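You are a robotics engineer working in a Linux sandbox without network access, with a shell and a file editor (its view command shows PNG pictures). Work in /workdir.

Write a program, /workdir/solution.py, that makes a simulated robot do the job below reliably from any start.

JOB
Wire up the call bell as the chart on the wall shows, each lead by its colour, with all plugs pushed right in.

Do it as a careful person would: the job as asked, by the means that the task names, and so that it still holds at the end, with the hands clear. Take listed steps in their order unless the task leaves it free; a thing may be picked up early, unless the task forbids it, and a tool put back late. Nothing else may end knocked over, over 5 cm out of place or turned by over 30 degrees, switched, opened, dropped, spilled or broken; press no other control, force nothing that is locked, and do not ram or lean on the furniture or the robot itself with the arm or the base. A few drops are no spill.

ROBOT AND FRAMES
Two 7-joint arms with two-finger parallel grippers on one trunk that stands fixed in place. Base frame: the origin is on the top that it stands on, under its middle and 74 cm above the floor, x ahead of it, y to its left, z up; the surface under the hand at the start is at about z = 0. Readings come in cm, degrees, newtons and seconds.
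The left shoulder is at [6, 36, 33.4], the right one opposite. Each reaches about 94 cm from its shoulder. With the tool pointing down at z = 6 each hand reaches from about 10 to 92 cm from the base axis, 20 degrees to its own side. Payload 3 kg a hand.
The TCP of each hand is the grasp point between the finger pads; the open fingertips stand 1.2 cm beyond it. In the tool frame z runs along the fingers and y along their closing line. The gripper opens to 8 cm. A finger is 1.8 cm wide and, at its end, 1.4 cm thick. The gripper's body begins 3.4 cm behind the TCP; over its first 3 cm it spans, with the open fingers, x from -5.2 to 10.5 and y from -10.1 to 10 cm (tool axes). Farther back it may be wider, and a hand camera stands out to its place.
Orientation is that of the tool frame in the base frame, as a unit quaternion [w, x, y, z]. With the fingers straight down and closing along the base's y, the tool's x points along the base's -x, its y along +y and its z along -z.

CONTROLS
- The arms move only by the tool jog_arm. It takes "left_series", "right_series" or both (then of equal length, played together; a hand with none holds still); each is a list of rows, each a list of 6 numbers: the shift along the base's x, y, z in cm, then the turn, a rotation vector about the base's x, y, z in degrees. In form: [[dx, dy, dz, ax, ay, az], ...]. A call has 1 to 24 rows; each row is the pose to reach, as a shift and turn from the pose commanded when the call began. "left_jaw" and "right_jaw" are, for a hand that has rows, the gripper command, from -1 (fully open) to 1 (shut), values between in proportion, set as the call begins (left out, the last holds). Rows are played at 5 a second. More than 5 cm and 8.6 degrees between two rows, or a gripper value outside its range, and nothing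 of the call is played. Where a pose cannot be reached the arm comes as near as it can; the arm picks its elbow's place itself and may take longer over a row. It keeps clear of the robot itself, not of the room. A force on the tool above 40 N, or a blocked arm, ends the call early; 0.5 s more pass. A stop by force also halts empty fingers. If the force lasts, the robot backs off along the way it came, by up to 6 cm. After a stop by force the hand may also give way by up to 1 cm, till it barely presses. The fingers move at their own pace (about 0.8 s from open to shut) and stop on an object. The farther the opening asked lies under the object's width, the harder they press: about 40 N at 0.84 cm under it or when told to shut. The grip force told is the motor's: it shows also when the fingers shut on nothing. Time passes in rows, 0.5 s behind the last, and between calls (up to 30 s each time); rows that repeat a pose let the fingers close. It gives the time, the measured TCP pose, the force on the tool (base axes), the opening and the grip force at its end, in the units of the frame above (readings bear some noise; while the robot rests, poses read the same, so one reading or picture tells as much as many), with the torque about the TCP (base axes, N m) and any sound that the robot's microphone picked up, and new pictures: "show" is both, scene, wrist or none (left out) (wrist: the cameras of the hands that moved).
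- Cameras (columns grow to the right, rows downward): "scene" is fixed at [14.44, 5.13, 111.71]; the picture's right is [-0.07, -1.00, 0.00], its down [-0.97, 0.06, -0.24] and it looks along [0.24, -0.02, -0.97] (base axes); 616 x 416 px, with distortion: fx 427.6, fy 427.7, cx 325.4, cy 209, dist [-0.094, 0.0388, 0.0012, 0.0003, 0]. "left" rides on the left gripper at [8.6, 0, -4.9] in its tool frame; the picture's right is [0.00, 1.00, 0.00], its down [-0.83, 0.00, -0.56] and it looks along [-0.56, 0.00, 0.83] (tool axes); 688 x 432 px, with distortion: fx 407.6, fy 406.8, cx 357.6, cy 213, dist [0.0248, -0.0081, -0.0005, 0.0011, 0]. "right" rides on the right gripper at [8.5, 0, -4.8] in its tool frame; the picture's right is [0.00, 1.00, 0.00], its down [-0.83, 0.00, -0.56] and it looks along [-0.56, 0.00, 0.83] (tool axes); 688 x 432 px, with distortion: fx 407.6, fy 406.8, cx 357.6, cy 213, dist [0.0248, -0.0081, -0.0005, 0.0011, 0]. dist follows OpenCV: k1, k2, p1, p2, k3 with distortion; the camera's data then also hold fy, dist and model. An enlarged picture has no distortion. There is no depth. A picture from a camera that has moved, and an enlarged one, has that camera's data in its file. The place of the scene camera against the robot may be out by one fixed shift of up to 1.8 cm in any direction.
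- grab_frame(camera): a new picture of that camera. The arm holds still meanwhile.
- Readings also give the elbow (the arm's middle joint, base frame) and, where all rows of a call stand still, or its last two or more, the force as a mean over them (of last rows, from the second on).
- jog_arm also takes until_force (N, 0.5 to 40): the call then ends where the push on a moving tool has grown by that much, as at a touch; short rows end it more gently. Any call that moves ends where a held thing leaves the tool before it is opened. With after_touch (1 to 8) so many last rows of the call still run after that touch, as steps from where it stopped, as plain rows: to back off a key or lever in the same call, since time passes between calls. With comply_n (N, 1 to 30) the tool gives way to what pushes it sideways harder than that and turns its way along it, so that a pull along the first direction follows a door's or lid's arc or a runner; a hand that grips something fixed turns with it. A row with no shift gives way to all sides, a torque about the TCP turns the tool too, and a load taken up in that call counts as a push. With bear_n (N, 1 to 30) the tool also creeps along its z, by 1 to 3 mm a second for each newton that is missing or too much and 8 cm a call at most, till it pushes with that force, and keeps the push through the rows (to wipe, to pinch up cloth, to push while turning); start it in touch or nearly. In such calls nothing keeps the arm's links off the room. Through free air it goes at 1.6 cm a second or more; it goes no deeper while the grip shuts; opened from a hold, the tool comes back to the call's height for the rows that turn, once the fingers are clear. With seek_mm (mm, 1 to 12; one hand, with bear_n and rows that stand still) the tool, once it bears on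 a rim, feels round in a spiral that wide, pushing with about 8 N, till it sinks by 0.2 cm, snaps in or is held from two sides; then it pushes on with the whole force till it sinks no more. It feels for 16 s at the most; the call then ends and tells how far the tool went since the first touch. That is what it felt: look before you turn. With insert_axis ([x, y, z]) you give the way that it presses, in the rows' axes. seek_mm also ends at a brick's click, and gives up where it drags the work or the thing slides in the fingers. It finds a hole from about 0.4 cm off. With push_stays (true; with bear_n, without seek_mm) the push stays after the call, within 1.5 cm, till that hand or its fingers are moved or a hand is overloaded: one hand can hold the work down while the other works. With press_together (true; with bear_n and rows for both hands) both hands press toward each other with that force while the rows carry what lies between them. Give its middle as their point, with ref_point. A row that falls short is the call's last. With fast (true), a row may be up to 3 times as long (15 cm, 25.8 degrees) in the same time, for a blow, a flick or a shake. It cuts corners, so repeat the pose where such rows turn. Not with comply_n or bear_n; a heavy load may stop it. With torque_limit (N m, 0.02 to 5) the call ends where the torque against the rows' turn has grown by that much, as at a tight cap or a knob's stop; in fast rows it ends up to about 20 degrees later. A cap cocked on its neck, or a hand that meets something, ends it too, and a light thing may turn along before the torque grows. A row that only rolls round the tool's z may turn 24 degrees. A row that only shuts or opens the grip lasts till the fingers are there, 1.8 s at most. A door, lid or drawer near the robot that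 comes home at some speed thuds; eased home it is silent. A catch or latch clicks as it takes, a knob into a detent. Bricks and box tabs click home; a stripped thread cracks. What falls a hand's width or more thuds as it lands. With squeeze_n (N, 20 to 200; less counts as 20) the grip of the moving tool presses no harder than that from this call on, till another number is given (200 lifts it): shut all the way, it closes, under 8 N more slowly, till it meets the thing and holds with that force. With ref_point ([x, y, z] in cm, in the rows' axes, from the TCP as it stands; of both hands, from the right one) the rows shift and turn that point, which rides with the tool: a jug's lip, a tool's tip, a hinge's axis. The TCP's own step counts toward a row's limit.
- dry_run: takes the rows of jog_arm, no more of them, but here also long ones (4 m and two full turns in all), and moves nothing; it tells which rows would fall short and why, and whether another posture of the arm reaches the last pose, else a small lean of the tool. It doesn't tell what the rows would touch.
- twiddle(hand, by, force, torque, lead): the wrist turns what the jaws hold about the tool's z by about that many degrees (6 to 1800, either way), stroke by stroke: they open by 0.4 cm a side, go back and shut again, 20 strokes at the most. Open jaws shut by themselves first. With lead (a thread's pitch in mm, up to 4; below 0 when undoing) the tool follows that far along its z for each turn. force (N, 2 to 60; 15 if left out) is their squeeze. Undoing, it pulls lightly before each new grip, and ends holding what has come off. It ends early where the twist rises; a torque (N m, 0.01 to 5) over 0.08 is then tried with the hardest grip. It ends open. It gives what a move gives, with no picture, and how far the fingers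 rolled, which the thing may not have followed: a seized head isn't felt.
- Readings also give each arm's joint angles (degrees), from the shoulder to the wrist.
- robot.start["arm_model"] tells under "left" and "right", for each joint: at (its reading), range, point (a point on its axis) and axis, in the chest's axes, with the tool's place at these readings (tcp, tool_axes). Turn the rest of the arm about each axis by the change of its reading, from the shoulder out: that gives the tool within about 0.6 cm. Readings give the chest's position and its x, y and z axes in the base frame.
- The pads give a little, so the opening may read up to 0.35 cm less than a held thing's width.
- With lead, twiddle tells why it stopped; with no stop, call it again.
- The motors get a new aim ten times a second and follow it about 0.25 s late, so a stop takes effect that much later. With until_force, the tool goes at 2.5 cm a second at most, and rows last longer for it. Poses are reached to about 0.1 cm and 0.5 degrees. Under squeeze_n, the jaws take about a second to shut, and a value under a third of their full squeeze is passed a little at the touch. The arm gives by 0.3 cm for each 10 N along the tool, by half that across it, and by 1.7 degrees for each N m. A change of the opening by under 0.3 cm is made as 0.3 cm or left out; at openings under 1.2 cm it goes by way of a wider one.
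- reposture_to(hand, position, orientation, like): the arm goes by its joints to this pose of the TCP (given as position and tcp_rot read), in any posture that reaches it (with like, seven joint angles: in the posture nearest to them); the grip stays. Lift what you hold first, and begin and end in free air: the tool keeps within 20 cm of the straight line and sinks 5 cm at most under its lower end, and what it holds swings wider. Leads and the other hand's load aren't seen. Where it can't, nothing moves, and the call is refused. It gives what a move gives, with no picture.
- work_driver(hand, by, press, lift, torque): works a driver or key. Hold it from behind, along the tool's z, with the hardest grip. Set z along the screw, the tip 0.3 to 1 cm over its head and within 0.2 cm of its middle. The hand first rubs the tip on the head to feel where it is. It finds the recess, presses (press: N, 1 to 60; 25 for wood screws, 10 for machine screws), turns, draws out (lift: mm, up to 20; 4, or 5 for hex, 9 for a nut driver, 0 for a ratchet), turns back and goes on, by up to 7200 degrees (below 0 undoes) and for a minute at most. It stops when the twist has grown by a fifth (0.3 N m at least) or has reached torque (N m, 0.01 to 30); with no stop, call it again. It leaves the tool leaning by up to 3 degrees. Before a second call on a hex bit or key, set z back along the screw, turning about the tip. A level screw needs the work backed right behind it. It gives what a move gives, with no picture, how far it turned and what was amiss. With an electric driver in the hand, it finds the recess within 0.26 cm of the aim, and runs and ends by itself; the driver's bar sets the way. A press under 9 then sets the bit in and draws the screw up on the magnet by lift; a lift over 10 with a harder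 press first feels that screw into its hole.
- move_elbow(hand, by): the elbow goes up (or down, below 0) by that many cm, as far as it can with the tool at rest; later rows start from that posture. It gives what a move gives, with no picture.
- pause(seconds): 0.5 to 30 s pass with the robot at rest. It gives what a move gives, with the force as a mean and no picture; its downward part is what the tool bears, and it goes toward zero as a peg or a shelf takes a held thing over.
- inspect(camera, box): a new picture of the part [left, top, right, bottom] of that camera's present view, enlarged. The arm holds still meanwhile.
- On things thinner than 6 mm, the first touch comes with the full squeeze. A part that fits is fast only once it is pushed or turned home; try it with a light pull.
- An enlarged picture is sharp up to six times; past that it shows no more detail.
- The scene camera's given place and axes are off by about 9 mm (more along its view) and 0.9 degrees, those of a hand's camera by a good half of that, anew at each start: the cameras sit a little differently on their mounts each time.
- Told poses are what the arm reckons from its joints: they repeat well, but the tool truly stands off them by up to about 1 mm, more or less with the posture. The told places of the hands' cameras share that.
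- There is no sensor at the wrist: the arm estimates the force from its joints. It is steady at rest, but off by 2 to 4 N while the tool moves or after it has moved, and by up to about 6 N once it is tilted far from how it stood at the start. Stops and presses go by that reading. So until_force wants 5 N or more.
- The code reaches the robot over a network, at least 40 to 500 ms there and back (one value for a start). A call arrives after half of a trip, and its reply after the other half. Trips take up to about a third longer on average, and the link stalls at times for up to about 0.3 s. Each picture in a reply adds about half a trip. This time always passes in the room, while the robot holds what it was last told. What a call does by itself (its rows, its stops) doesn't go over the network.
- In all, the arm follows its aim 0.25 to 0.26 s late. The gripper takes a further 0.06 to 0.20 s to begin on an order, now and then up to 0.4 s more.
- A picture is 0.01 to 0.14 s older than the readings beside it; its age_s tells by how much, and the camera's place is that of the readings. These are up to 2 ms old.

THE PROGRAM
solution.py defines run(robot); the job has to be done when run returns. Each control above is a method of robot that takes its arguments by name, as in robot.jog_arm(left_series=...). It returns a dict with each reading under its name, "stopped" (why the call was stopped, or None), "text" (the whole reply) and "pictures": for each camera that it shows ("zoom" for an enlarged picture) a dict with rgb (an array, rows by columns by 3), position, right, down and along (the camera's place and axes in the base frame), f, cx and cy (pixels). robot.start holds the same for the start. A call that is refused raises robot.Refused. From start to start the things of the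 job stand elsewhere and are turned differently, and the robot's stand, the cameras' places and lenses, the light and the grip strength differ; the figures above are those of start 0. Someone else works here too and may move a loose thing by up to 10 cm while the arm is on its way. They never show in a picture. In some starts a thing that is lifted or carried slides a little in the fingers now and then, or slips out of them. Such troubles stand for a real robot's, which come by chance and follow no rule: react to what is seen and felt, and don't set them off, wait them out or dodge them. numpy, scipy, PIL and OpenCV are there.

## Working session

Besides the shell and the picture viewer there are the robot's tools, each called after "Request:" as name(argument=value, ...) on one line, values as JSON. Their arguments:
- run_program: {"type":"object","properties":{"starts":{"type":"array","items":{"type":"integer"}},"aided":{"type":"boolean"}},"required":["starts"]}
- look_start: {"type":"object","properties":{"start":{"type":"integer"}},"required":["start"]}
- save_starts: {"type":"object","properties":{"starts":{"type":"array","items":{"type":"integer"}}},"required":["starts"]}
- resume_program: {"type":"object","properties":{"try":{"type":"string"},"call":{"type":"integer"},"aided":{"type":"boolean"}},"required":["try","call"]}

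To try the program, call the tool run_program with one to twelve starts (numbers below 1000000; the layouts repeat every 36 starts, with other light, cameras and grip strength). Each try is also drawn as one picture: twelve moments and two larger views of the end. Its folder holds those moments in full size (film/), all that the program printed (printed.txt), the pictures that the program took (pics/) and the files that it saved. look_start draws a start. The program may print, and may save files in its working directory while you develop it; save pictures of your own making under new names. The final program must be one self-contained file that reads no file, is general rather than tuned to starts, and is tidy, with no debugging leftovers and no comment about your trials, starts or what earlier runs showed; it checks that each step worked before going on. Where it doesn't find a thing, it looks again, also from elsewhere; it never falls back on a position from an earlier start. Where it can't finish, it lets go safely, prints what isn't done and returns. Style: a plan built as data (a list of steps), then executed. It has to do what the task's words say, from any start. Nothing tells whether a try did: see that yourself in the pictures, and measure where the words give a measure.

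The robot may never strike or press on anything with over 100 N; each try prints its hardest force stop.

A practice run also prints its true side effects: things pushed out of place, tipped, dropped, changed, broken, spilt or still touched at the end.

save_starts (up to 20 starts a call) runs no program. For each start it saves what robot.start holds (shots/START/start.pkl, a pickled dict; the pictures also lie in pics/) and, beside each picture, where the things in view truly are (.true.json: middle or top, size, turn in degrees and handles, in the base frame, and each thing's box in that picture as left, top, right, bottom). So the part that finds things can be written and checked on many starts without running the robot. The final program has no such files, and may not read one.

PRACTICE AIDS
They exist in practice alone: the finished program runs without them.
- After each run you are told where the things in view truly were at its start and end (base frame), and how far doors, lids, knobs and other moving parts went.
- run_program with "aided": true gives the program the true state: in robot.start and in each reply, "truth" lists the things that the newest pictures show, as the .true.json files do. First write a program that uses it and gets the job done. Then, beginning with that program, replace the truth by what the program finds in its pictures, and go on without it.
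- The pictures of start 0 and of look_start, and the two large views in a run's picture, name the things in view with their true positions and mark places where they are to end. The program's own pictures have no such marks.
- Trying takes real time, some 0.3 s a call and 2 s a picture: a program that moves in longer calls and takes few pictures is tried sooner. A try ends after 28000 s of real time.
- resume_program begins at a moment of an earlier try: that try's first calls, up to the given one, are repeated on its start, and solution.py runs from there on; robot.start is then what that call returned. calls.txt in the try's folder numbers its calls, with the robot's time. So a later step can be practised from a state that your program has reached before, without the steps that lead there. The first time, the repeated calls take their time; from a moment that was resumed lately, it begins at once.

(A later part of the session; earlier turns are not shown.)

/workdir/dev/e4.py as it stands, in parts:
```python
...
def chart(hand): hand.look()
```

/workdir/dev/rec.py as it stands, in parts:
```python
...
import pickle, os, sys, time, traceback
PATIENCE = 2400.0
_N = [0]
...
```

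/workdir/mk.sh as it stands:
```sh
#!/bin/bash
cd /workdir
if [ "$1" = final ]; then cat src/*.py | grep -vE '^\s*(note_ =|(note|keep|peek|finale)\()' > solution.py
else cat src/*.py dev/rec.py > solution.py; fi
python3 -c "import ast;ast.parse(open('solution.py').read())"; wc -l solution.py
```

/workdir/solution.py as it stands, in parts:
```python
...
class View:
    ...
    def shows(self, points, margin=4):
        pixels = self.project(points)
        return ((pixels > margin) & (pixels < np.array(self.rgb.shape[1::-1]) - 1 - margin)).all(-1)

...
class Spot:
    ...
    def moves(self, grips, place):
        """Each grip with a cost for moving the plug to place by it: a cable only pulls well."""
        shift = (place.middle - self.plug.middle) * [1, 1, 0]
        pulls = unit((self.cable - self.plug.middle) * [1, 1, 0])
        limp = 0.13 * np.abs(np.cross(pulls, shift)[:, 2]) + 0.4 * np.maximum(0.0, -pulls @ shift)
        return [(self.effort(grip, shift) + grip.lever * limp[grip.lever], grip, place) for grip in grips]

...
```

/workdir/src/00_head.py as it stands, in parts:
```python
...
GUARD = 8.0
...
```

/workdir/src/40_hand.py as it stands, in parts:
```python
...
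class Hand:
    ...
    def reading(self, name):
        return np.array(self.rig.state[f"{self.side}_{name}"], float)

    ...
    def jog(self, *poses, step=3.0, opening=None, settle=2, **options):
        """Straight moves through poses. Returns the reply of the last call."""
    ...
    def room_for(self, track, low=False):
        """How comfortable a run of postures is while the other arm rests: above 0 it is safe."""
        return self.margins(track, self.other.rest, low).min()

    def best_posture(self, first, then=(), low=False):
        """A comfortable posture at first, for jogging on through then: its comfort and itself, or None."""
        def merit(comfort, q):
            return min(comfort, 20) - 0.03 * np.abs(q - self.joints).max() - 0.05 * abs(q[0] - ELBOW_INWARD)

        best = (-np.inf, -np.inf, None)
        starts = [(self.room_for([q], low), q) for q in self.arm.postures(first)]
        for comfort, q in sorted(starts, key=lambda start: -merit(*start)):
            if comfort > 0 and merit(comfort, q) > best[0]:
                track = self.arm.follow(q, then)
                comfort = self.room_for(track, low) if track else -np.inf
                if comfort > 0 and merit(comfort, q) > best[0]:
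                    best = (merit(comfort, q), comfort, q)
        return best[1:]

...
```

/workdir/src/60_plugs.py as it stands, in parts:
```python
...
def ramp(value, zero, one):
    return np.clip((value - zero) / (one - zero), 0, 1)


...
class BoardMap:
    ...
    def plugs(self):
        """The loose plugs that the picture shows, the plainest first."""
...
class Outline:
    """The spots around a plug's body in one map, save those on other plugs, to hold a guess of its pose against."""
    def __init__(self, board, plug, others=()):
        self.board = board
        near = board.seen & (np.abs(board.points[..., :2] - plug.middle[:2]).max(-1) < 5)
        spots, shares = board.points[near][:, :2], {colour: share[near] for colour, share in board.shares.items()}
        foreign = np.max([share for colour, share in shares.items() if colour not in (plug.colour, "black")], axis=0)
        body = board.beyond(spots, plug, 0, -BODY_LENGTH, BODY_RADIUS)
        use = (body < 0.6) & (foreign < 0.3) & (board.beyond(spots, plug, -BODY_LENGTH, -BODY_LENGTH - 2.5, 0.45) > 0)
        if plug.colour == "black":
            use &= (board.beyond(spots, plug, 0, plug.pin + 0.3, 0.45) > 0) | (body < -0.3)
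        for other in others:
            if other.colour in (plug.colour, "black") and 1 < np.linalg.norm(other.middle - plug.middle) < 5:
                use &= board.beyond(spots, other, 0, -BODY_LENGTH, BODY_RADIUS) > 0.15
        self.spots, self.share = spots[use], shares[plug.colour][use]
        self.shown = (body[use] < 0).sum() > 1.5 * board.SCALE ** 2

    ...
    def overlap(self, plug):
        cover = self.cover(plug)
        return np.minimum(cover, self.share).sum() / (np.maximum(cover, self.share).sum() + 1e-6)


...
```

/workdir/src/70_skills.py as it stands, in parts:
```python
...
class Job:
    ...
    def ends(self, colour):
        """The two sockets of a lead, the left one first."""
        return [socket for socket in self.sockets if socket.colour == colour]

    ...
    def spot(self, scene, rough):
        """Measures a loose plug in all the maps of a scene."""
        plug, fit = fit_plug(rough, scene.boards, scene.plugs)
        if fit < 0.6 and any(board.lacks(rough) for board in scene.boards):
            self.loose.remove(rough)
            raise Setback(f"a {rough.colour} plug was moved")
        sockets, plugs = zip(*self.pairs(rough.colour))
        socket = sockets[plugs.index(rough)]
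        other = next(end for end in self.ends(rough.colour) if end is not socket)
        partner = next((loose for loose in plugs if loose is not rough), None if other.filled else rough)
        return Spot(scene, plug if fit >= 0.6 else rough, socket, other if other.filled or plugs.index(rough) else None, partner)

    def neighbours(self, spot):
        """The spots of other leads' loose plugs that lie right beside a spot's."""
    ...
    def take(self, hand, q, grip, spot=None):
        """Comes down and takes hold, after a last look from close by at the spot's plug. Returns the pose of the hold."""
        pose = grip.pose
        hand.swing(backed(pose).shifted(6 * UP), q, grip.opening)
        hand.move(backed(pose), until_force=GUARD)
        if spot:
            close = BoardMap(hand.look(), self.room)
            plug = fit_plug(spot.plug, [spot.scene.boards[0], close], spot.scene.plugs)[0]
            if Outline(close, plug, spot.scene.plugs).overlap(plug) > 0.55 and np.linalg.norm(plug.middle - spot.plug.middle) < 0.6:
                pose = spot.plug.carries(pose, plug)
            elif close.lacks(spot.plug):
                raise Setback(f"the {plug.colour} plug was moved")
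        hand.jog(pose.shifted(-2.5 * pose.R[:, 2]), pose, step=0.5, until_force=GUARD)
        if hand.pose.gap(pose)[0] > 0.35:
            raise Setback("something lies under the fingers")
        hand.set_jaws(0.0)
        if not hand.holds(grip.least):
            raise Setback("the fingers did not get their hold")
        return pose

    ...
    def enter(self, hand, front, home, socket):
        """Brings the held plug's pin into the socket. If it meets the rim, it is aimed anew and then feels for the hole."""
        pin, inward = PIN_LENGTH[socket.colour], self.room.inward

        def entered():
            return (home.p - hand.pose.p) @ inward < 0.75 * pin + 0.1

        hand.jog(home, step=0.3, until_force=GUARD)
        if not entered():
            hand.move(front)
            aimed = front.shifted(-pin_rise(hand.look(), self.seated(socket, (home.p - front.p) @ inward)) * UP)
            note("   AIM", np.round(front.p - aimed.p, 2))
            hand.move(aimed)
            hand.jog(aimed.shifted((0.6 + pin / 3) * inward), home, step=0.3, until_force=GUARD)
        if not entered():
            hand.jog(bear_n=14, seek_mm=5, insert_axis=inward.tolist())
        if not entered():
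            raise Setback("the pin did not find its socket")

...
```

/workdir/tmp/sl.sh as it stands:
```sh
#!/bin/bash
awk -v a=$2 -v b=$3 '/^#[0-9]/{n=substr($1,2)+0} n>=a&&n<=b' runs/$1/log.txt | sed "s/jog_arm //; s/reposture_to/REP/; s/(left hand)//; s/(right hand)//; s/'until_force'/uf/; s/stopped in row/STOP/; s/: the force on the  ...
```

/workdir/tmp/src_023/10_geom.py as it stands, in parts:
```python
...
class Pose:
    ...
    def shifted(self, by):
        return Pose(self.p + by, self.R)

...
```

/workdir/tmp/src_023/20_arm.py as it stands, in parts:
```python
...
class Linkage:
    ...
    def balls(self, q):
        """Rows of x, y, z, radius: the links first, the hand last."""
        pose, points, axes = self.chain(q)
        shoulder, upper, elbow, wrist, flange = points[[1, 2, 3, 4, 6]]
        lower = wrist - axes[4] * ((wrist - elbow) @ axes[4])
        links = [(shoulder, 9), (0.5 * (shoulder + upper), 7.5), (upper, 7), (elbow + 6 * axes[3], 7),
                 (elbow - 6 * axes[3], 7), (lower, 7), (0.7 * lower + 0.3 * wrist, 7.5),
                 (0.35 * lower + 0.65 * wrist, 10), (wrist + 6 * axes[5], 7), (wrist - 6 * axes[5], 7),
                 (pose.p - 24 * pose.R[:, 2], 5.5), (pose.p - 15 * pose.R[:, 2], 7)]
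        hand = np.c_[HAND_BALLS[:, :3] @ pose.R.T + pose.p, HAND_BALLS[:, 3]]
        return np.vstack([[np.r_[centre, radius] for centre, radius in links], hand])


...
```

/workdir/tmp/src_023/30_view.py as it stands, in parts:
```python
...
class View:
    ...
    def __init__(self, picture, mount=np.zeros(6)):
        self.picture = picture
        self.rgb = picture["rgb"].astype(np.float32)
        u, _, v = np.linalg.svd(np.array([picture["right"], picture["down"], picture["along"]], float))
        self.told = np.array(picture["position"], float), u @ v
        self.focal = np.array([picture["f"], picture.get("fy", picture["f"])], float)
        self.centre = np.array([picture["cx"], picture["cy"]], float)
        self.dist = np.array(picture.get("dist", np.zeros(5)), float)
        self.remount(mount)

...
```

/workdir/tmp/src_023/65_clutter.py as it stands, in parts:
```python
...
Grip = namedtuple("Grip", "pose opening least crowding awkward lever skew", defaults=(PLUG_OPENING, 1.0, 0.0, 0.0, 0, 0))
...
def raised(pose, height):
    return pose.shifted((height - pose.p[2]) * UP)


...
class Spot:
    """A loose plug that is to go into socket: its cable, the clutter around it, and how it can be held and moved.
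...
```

```bash
cd /workdir && python3 - <<'E'
def sub(f,a,b):
    s=open(f).read(); assert s.count(a)==1,(f,a,s.count(a)); open(f,'w').write(s.replace(a,b))
sub('src/70_skills.py','''            hand.jog(aimed.shifted((0.6 + pin / 3) * inward), home, step=0.3, until_force=GUARD)
''','''            hand.jog(aimed.shifted((0.6 + pin / 3) * inward), step=0.3, until_force=GUARD)
            if entered():
                hand.jog(raised(hand.aim, home.p[2]), home, step=0.3, until_force=GUARD)
''')
import glob,re,numpy as np
R=[]
for lg in glob.glob('runs/02[035]_*/log.txt'):
    last={}
    L=open(lg).read().split('\n')
    for i,l in enumerate(L):
        m=re.match(r'#(\d+) t=\S+ (\w+) (\w+) .*p=(\[.*?\]) F.*q=(\[.*?\])',l)
        if m:
            p,q=np.array(eval(m[4])),np.array(eval(m[5]))
            if m[2]=='jog_arm' and m[3] in last:
                d=np.linalg.norm(p-last[m[3]][0])
                if 3<d<6.5 and 'until_force' in l: R.append((np.abs(q-last[m[3]][1]).max()/d*2.5,abs(q[5])))
            last[m[3]]=(p,q)
R=np.array(R); print(len(R),np.percentile(R[:,0],[50,90,97,99,99.7,100]).round(1))
E
grep -c "no room" runs/0{17,20,23}_*/log.txt | grep -v ":0"; tmp/sl.sh 025_start111 218 221 | cut -c1-150; tmp/sl.sh 025_start111 236 243 | cut -c1-150
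```

```text
1981 [ 3.9  6.3 10.4 13.8 17.3 36.3]
runs/023_start110/log.txt:1
runs/023_start31/log.txt:1
#218 picture left study
   plug red [31.5 -9.4  1.3] -79 to -12 push 0.3 ('left',0.0) out [-0.  0. -0.] cable 16 []
#219 REP left 0 {} -> p=[30.59,-5.01,12.27] F=[0.4,0.6,-0.2] o=8.0 q=[2,20,42,147,-68,-2,29] DEV 2 
#220 left 3 {'left': 0.42500000000000004} -> p=[30.59,-5.01,12.25] F=[0.3,0.6,-0.1] o=2.26 q=[2,20,42,147,-68,-2,29]  
SETBACK Setback('the left arm has no room for its next move') 
#221 left 3 {uf: 10.0} -> p=[30.61,-4.97,14.06] F=[0.8,0.7,-0.5] o=2.26 q=[-10,19,55,149,-60,1,21]  
#236 REP left 0 {} -> p=[30.65,-4.96,12.28] F=[0.5,0.4,-1.1] o=7.96 q=[11,16,38,152,-34,-6,2] DEV 1 
#237 left 3 {'left': 0.42500000000000004} -> p=[30.63,-4.95,12.26] F=[0.1,0.9,-0.4] o=2.26 q=[11,16,37,152,-34,-6,2]  
#238 left 5 {uf: 8.0} -> p=[30.64,-4.97,6.28] F=[0.3,1.9,0.1] o=2.26 q=[38,24,12,150,-27,-16,-4]  
#239 picture left take
   truth red plug [31.4,-9.1,1.3] -79.0 90  
#240 left 12 {uf: 8.0} -> p=[30.94,-6.8,2.19] F=[0.2,1.6,-0.1] o=2.26 q=[44,33,8,145,-23,-20,-7]  
#241 left 3 {'left': 1.0} -> p=[30.94,-6.8,2.19] F=[0.2,1.7,-0.1] o=1.25 q=[44,33,8,145,-23,-20,-7]  
#242 left 23 {uf: 10.0} -> p=[44.18,-11.86,5.92] F=[-1.1,1.0,-0.8] o=1.25 q=[96,44,-39,121,17,13,51]  
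#243 picture left peek
   truth red plug [46.4,-11.9,5.0] 0.0 90 INHAND [ 0.02 -0.04 -0.05]
```

```bash
cd /workdir && python3 - <<'E'
def sub(f,a,b):
    s=open(f).read(); assert s.count(a)==1,(f,a,s.count(a)); open(f,'w').write(s.replace(a,b))
sub('src/40_hand.py','''                comfort = self.room_for(track, low) if track else -np.inf
''','''                comfort = min(self.room_for(track, low), calmness(track)) if track else -np.inf
''')
open('src/20_arm.py','a').write('''

def calmness(track):
    """Low where a joint whirls between two postures, as near a singular wrist; the arm is hard to foresee there."""
    return max(1.0, 40 - 1.5 * np.abs(np.diff(track, axis=0)).max(initial=0))
''')
open('src/00_head.py','w').write('''"""Wires up the call bell as the chart on the wall shows.

The hand cameras find the sockets, and match the words over them with the words on the chart. Then each plug is
measured from four sides, moved into the open if it lies among other cables, carried to its socket and pushed till
it snaps. Pictures from above confirm that all plugs are home. Lengths are in cm, angles in degrees, forces in N.
"""

from collections import Counter, namedtuple
from contextlib import suppress
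from heapq import heappop, heappush
from itertools import chain, combinations, cycle, permutations, product

import cv2
import numpy as np
from scipy.ndimage import map_coordinates
from scipy.optimize import least_squares
from scipy.spatial.distance import cdist
from scipy.spatial.transform import Rotation

UP = np.array([0.0, 0.0, 1.0])

# The hand, in its tool frame: its camera, and its bulk as balls (x, y, z, radius) and as boxes (two corners each).
CAMERA_PLACE = np.array([8.6, 0.0, -4.9])
CAMERA_AXIS = np.array([-0.5616, 0.0, 0.8274])
FINGERTIPS = np.array([0.0, 2.75, 9.2])  # in the camera's axes
HAND_BALLS = np.array([[0, y, -6.8, 3.4] for y in (-7.5, -2.5, 2.5, 7.5)]
                      + [[9.2, 0, -6.0, 1.8], [-4.0, 0, -6.2, 2.5], [0, 4.5, -0.5, 1.7], [0, -4.5, -0.5, 1.7]])
HAND_BOXES = np.array([[[-2.2, -10.2, -10.0], [2.2, 10.2, -3.4]], [[-5.2, -1.8, -8.0], [0.0, 1.8, -4.5]],
                       [[0.0, -2.3, -9.0], [9.6, 2.3, -4.7]]])

# The arms, and the mast between them as balls.
MAST = np.array([[1, 0, 6, 8], [-2, 0, 20, 5], [-5, 0, 32, 5], [-8, 0, 44, 5], [-11, 0, 56, 5], [-14, 0, 68, 6],
                 [-15, 0, 85, 13]])
LINK_BALLS = 10
ELBOW_UP, ELBOW_INWARD = np.array([0.0, -10.0, 0.0, 140.0, 0.0, 50.0, 0.0]), 88.0
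ARM_GIVE = 0.025  # cm for each N
WAYPOINTS = [(34, 0, 32), (30, 16, 36), (30, -16, 36), (24, 0, 46), (42, 32, 40)]
LEEWAY = np.array([10, 3, 3, 8, 8, 3, 3, 15])  # how far a jog may use up each of Hand.margins
RETREAT = np.array([0, 0, 0, 1, 1, 0, 0, 0])  # how fast a route has to win each of them back

# The booth, measured from the middle of the row of sockets.
WALL_BEHIND, WALL_LEFT, WALL_RIGHT, BOXES_TOP = 8.5, 50.0, -57.5, 14.6
BOARD_FRONT, BOARD_LEFT, BOARD_RIGHT, BOARD_TOP = -30.5, 35.5, -33.5, 0.6
RING_RADIUS, SOCKET_HEIGHT = 0.92, 5.1
WOOD = np.array([145.0, 100.0, 60.0])
CHART_INKS = {"black": (0.25, 0.25, 0.25), "red": (0.9, 0.2, 0.2), "green": (0.2, 0.65, 0.3), "blue": (0.2, 0.4, 0.95),
              "yellow": (1.0, 0.85, 0.2)}

# The leads. A plug is a pin, a round body and a boot; TETHER is how far a cable lets it lie from its other end.
PIN_LENGTH = {"black": 1.0, "red": 3.0, "green": 3.0, "blue": 3.0, "yellow": 3.0}
COLOURS = list(PIN_LENGTH)
BODY_LENGTH, BODY_RADIUS, BOOT_RADIUS = 3.0, 0.7, 0.45
CABLE_LENGTH, TETHER = 38.0, 31.0

# Where to look from.
SURVEY_VIEWS = [(14, 34, 0, 0), (16, 28, 35, 10), (8, 28, -30, 10), (2, 21, 0, 25), (20, 21, 0, 25)]  # y, distance, yaw, tilt
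SCAN_VIEWS = [(15, 34, 0, 0), (-15, 34, 0, 0), (0, 44, 0, -16), (28, 36, 25, -8), (-28, 36, -25, -8), (10, 28, -30, 0),
              (-10, 28, 30, 0)]  # y, distance, yaw, tilt
CHART_VIEWS = [(-3, 33, 40), (2, 33, 44), (-8, 33, 44), (-3, 30, 36), (-3, 38, 46)]  # y, z, distance
SIDE_VIEWS = [(110, 0), (135, 0), (90, 0), (65, 0), (42, 10), (42, 0), (28, 5), (15, 10), (5, 15)]  # yaw, tilt

# Holding and pushing. The holds are given from the plug's shoulder.
PLUG_OPENING, CABLE_OPENING, THIN = 2.3, 1.5, 0.08
PUSH_TILT, BODY_HOLD, BOOT_HOLD = 24.0, np.array([-2.7, 0.0, 0.87]), np.array([-4.5, 0.0, 0.47])
GUARD, FULL_PUSH, LAST_PUSH = 8.0, 38.0, 15.0
HOME_GAP = 0.3
CABLE_GRIPS = [(0, 1.5), (28, 2.3), (-28, 2.3), (52, 3.9), (-52, 3.9), (68, 6.4), (-68, 6.4)]  # skew, opening
LIFTS = (14.0, 17.5, 21.0)
SHAKES = [(2.4, 0, 3), (4.0, -35, 3), (4.0, 35, 3), (4.0, -35, 0), (4.0, 35, 0), (2.4, 0, -3)]  # opening, twist, ahead

# Choosing among grips and moves.
FREE, TIGHT = 3.0, 8.0  # crowding of a grip
CROSSING, VAIN, TUG = 10.0, 6.0, 27.0  # costs of crossing a lead's ends, of repeating a grip, of a mere tug
TRACED = 20  # how much of a cable is followed

# How long to go on: moves for a plug, tries for a step, the crowding allowed in each round, and seconds in all.
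MOVES, TRIES, ROUNDS, PATIENCE = 9, 3, (TIGHT, 2 * TIGHT, 4 * TIGHT, 8 * TIGHT), 6000.0
''')
E
./mk.sh final; python3 -m pyflakes solution.py 2>&1 | head; python3 - <<'E'
import ast,re
s=open('/workdir/solution.py').read(); t=ast.parse(s)
names=set()
for n in ast.walk(t):
    if isinstance(n,(ast.FunctionDef,ast.ClassDef)): names.add(n.name)
    if isinstance(n,ast.Name) and isinstance(n.ctx,ast.Store): names.add(n.id)
    if isinstance(n,ast.Attribute) and isinstance(n.ctx,ast.Store): names.add(n.attr)
    if isinstance(n,ast.alias): names.add(n.asname or n.name)
    if isinstance(n,ast.arg): names.add(n.arg)
print('once:',[n for n in names if len(re.findall(r'\b'+re.escape(n)+r'\b',s))<2])
loads={n.attr for n in ast.walk(t) if isinstance(n,ast.Attribute) and isinstance(n.ctx,ast.Load)}
print('attrs never read',{n.attr for n in ast.walk(t) if isinstance(n,ast.Attribute) and isinstance(n.ctx,ast.Store)}-loads)
for f in ast.walk(t):
    if isinstance(f,ast.FunctionDef):
        L={n.id for n in ast.walk(f) if isinstance(n,ast.Name) and isinstance(n.ctx,ast.Load)}
        S={n.id for n in ast.walk(f) if isinstance(n,ast.Name) and isinstance(n.ctx,ast.Store)}|{a.arg for a in f.args.args}
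        if S-L-{'_','self'}: print(f.name,S-L-{'_','self'})
for i,l in enumerate(s.split('\n')):
    if len(l)>128: print(i+1,len(l),l.strip()[:150])
E
```

```text
1674 solution.py
python3.13: No module named pyflakes
once: ['flange']
attrs never read {'picture'}
balls {'flange'}
682 130 gloss = cv2.morphologyEx(dark, cv2.MORPH_CLOSE, cv2.getStructuringElement(cv2.MORPH_ELLIPSE, (9, 9))) * ramp(r - b, 0.2, 0.12)
876 131 """How far a held plug's tip stands higher than meant, by the top edges of its shoulder and its boot; 0 if they do not show."""
1005 129 """The first stretch of the plug's cable, a point for each cm; where it is hidden or bends sharply, the search widens."""
1051 130 yield Grip(pose, opening, least, crowded, awkward + abs(tilt) / 20 + 1 - np.cos(np.radians(yaw)), lever, skew)
1283 135 """Looks at a lead's loose plugs and their cables from above, then from both sides. Returns their spots, the next one first."""
1321 129 return Spot(scene, plug if fit >= 0.6 else rough, socket, other if other.filled or plugs.index(rough) else None, partner)
1447 132 if Outline(close, plug, spot.scene.plugs).overlap(plug) > 0.55 and np.linalg.norm(plug.middle - spot.plug.middle) < 0.6:
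1483 129 if hand.jog(above, until_force=GUARD + 2)["stopped"] or np.linalg.norm(hand.reading("force") - free) > GUARD + 2:
1514 129 """Pushes the held plug on, giving way to the sides, till it snaps, and then up to its stop. Returns the hardest push."""
```

```bash
cd /workdir && python3 - <<'E'
def sub(f,a,b):
    s=open(f).read(); assert s.count(a)==1,(f,a,s.count(a)); open(f,'w').write(s.replace(a,b))
sub('src/20_arm.py','shoulder, upper, elbow, wrist, flange = points[[1, 2, 3, 4, 6]]','shoulder, upper, elbow, wrist = points[1:5]')
sub('src/30_view.py','        self.picture = picture\n','')
f='src/60_plugs.py'
sub(f,'''    gloss = cv2.morphologyEx(dark, cv2.MORPH_CLOSE, cv2.getStructuringElement(cv2.MORPH_ELLIPSE, (9, 9))) * ramp(r - b, 0.2, 0.12)
''','''    disc = cv2.getStructuringElement(cv2.MORPH_ELLIPSE, (9, 9))
    gloss = cv2.morphologyEx(dark, cv2.MORPH_CLOSE, disc) * ramp(r - b, 0.2, 0.12)
''')
sub(f,'''"""How far a held plug's tip stands higher than meant, by the top edges of its shoulder and its boot; 0 if they do not show."""''',
'''"""How much too high a held plug's tip stands, by the top edges of its shoulder and boot; 0 if they do not show."""''')
sub(f,"BODY_LENGTH - 2.5, 0.45) > 0)","BODY_LENGTH - 2.5, BOOT_RADIUS) > 0)")
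f='src/65_clutter.py'
sub(f,'''"""The first stretch of the plug's cable, a point for each cm; where it is hidden or bends sharply, the search widens."""''',
'''"""The first stretch of the plug's cable, a point a cm; where it is hidden or bends sharply, the search widens."""''')
sub(f,'''                    yield Grip(pose, opening, least, crowded, awkward + abs(tilt) / 20 + 1 - np.cos(np.radians(yaw)), lever, skew)
''','''                    twisted = abs(tilt) / 20 + 1 - np.cos(np.radians(yaw))
                    yield Grip(pose, opening, least, crowded, awkward + twisted, lever, skew)
''')
f='src/70_skills.py'
sub(f,'''"""Looks at a lead's loose plugs and their cables from above, then from both sides. Returns their spots, the next one first."""''',
'''"""Looks at a lead's loose plugs from above, then from both sides. Returns their spots, the next one first."""''')
sub(f,'''        socket = sockets[plugs.index(rough)]
        other = next(end for end in self.ends(rough.colour) if end is not socket)
        partner = next((loose for loose in plugs if loose is not rough), None if other.filled else rough)
        return Spot(scene, plug if fit >= 0.6 else rough, socket, other if other.filled or plugs.index(rough) else None, partner)
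''','''        socket = sockets[plugs.index(rough)]
        other = next(end for end in self.ends(rough.colour) if end is not socket)
        anchor = other if other.filled or rough is not plugs[0] else None
        partner = next((loose for loose in plugs if loose is not rough), None if other.filled else rough)
        return Spot(scene, plug if fit >= 0.6 else rough, socket, anchor, partner)
''')
sub(f,'''            if Outline(close, plug, spot.scene.plugs).overlap(plug) > 0.55 and np.linalg.norm(plug.middle - spot.plug.middle) < 0.6:
''','''            fit = Outline(close, plug, spot.scene.plugs).overlap(plug)
            if fit > 0.55 and np.linalg.norm(plug.middle - spot.plug.middle) < 0.6:
''')
sub(f,'''                if hand.jog(above, until_force=GUARD + 2)["stopped"] or np.linalg.norm(hand.reading("force") - free) > GUARD + 2:
''','''                stopped = hand.jog(above, until_force=GUARD + 2)["stopped"]
                if stopped or np.linalg.norm(hand.reading("force") - free) > GUARD + 2:
''')
sub(f,'''"""Pushes the held plug on, giving way to the sides, till it snaps, and then up to its stop. Returns the hardest push."""''',
'''"""Pushes the held plug on, yielding to the sides, till it snaps, then up to its stop. Returns the hardest push."""''')
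E
grep -n "\.picture\b" src/*.py dev/*.py | head; ./mk.sh; mkdir -p tmp/src_026 && cp src/*.py tmp/src_026/; python3 tmp/cm.py 023_start137:110 2>&1 | tail -3 | cut -c1-200
```

```text
1741 solution.py
023_start137:110 0 [41.4 11.4  1.3] -24 push 9.6 cable 20 trouble 9.6
   moving lever 15 skew 0 crowd 0.0 awk 6.0 snag 0.0 [41.4 11.4  1.3] -> [40.  16.5  1.3] -1 trouble 0.0  black cost 15.5
      ('right', array([23.4, 17. ,  1.9]), array([21.9, 21.5,  2. ])) 55.8 s
```

```bash
cd /workdir && uptime; ps -eo pid,pcpu,etime,cmd --sort=-pcpu | head -5 | cut -c1-150; ls -la --time-style=full-iso runs/025_start111/{log.txt,film.png} runs/025_start111/v*.pkl | awk '{print $7,$9}' | sed -n '1,3p;$p'; ls -la --time-style=full-iso runs/023_*/film.png | awk '{print $7,$9}' | sort
```

```text
 08:54:18 up  6:26,  0 users,  load average: 0.62, 0.25, 0.13
  PID %CPU     ELAPSED CMD
    1  0.7    06:26:23 /process_api --firecracker-init --addr 0.0.0.0:2024 --max-ws-buffer-size 32768 --block-local-connections --log-vsock-port 5002 
 3047  0.3       54:11 [kdamond.0]
   43  0.0    06:26:23 [khugepaged]
00:00:00.000000000 runs/025_start111/film.png
08:47:32.236343166 runs/025_start111/log.txt
08:00:02.203637010 runs/025_start111/v0004_r_study.pkl
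08:46:43.141029303 runs/025_start111/v0268_l_check.pkl
00:00:00.000000000 runs/023_start110/film.png
00:00:00.000000000 runs/023_start111/film.png
00:00:00.000000000 runs/023_start125/film.png
00:00:00.000000000 runs/023_start137/film.png
00:00:00.000000000 runs/023_start31/film.png
00:00:00.000000000 runs/023_start33/film.png
00:00:00.000000000 runs/023_start34/film.png
00:00:00.000000000 runs/023_start35/film.png
00:00:00.000000000 runs/023_start43/film.png
00:00:00.000000000 runs/023_start46/film.png
00:00:00.000000000 runs/023_start47/film.png
00:00:00.000000000 runs/023_start51/film.png
```

```bash
cd /workdir && for d in runs/023_*; do echo $d $(ls -la --time-style=full-iso $d/v*.pkl | awk '{print substr($7,1,5)}' | sed -n '1p;$p'); done
```

```text
runs/023_start110 02:45 04:53
runs/023_start111 02:47 05:34
runs/023_start125 02:45 04:43
runs/023_start137 02:45 05:09
runs/023_start31 02:45 04:42
runs/023_start33 02:47 04:17
runs/023_start34 02:46 04:28
runs/023_start35 02:47 04:05
runs/023_start43 02:47 04:14
runs/023_start46 02:46 04:12
runs/023_start47 02:46 04:22
runs/023_start51 02:45 04:25
```

```bash
cd /workdir && sed -i 's/8 \* TIGHT), 6000.0/8 * TIGHT), 4500.0/' src/00_head.py && sed -i 's/^PATIENCE = 2400.0/PATIENCE = 2700.0/' dev/rec.py && ./mk.sh && cp src/*.py tmp/src_026/
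```

```text
1741 solution.py
```

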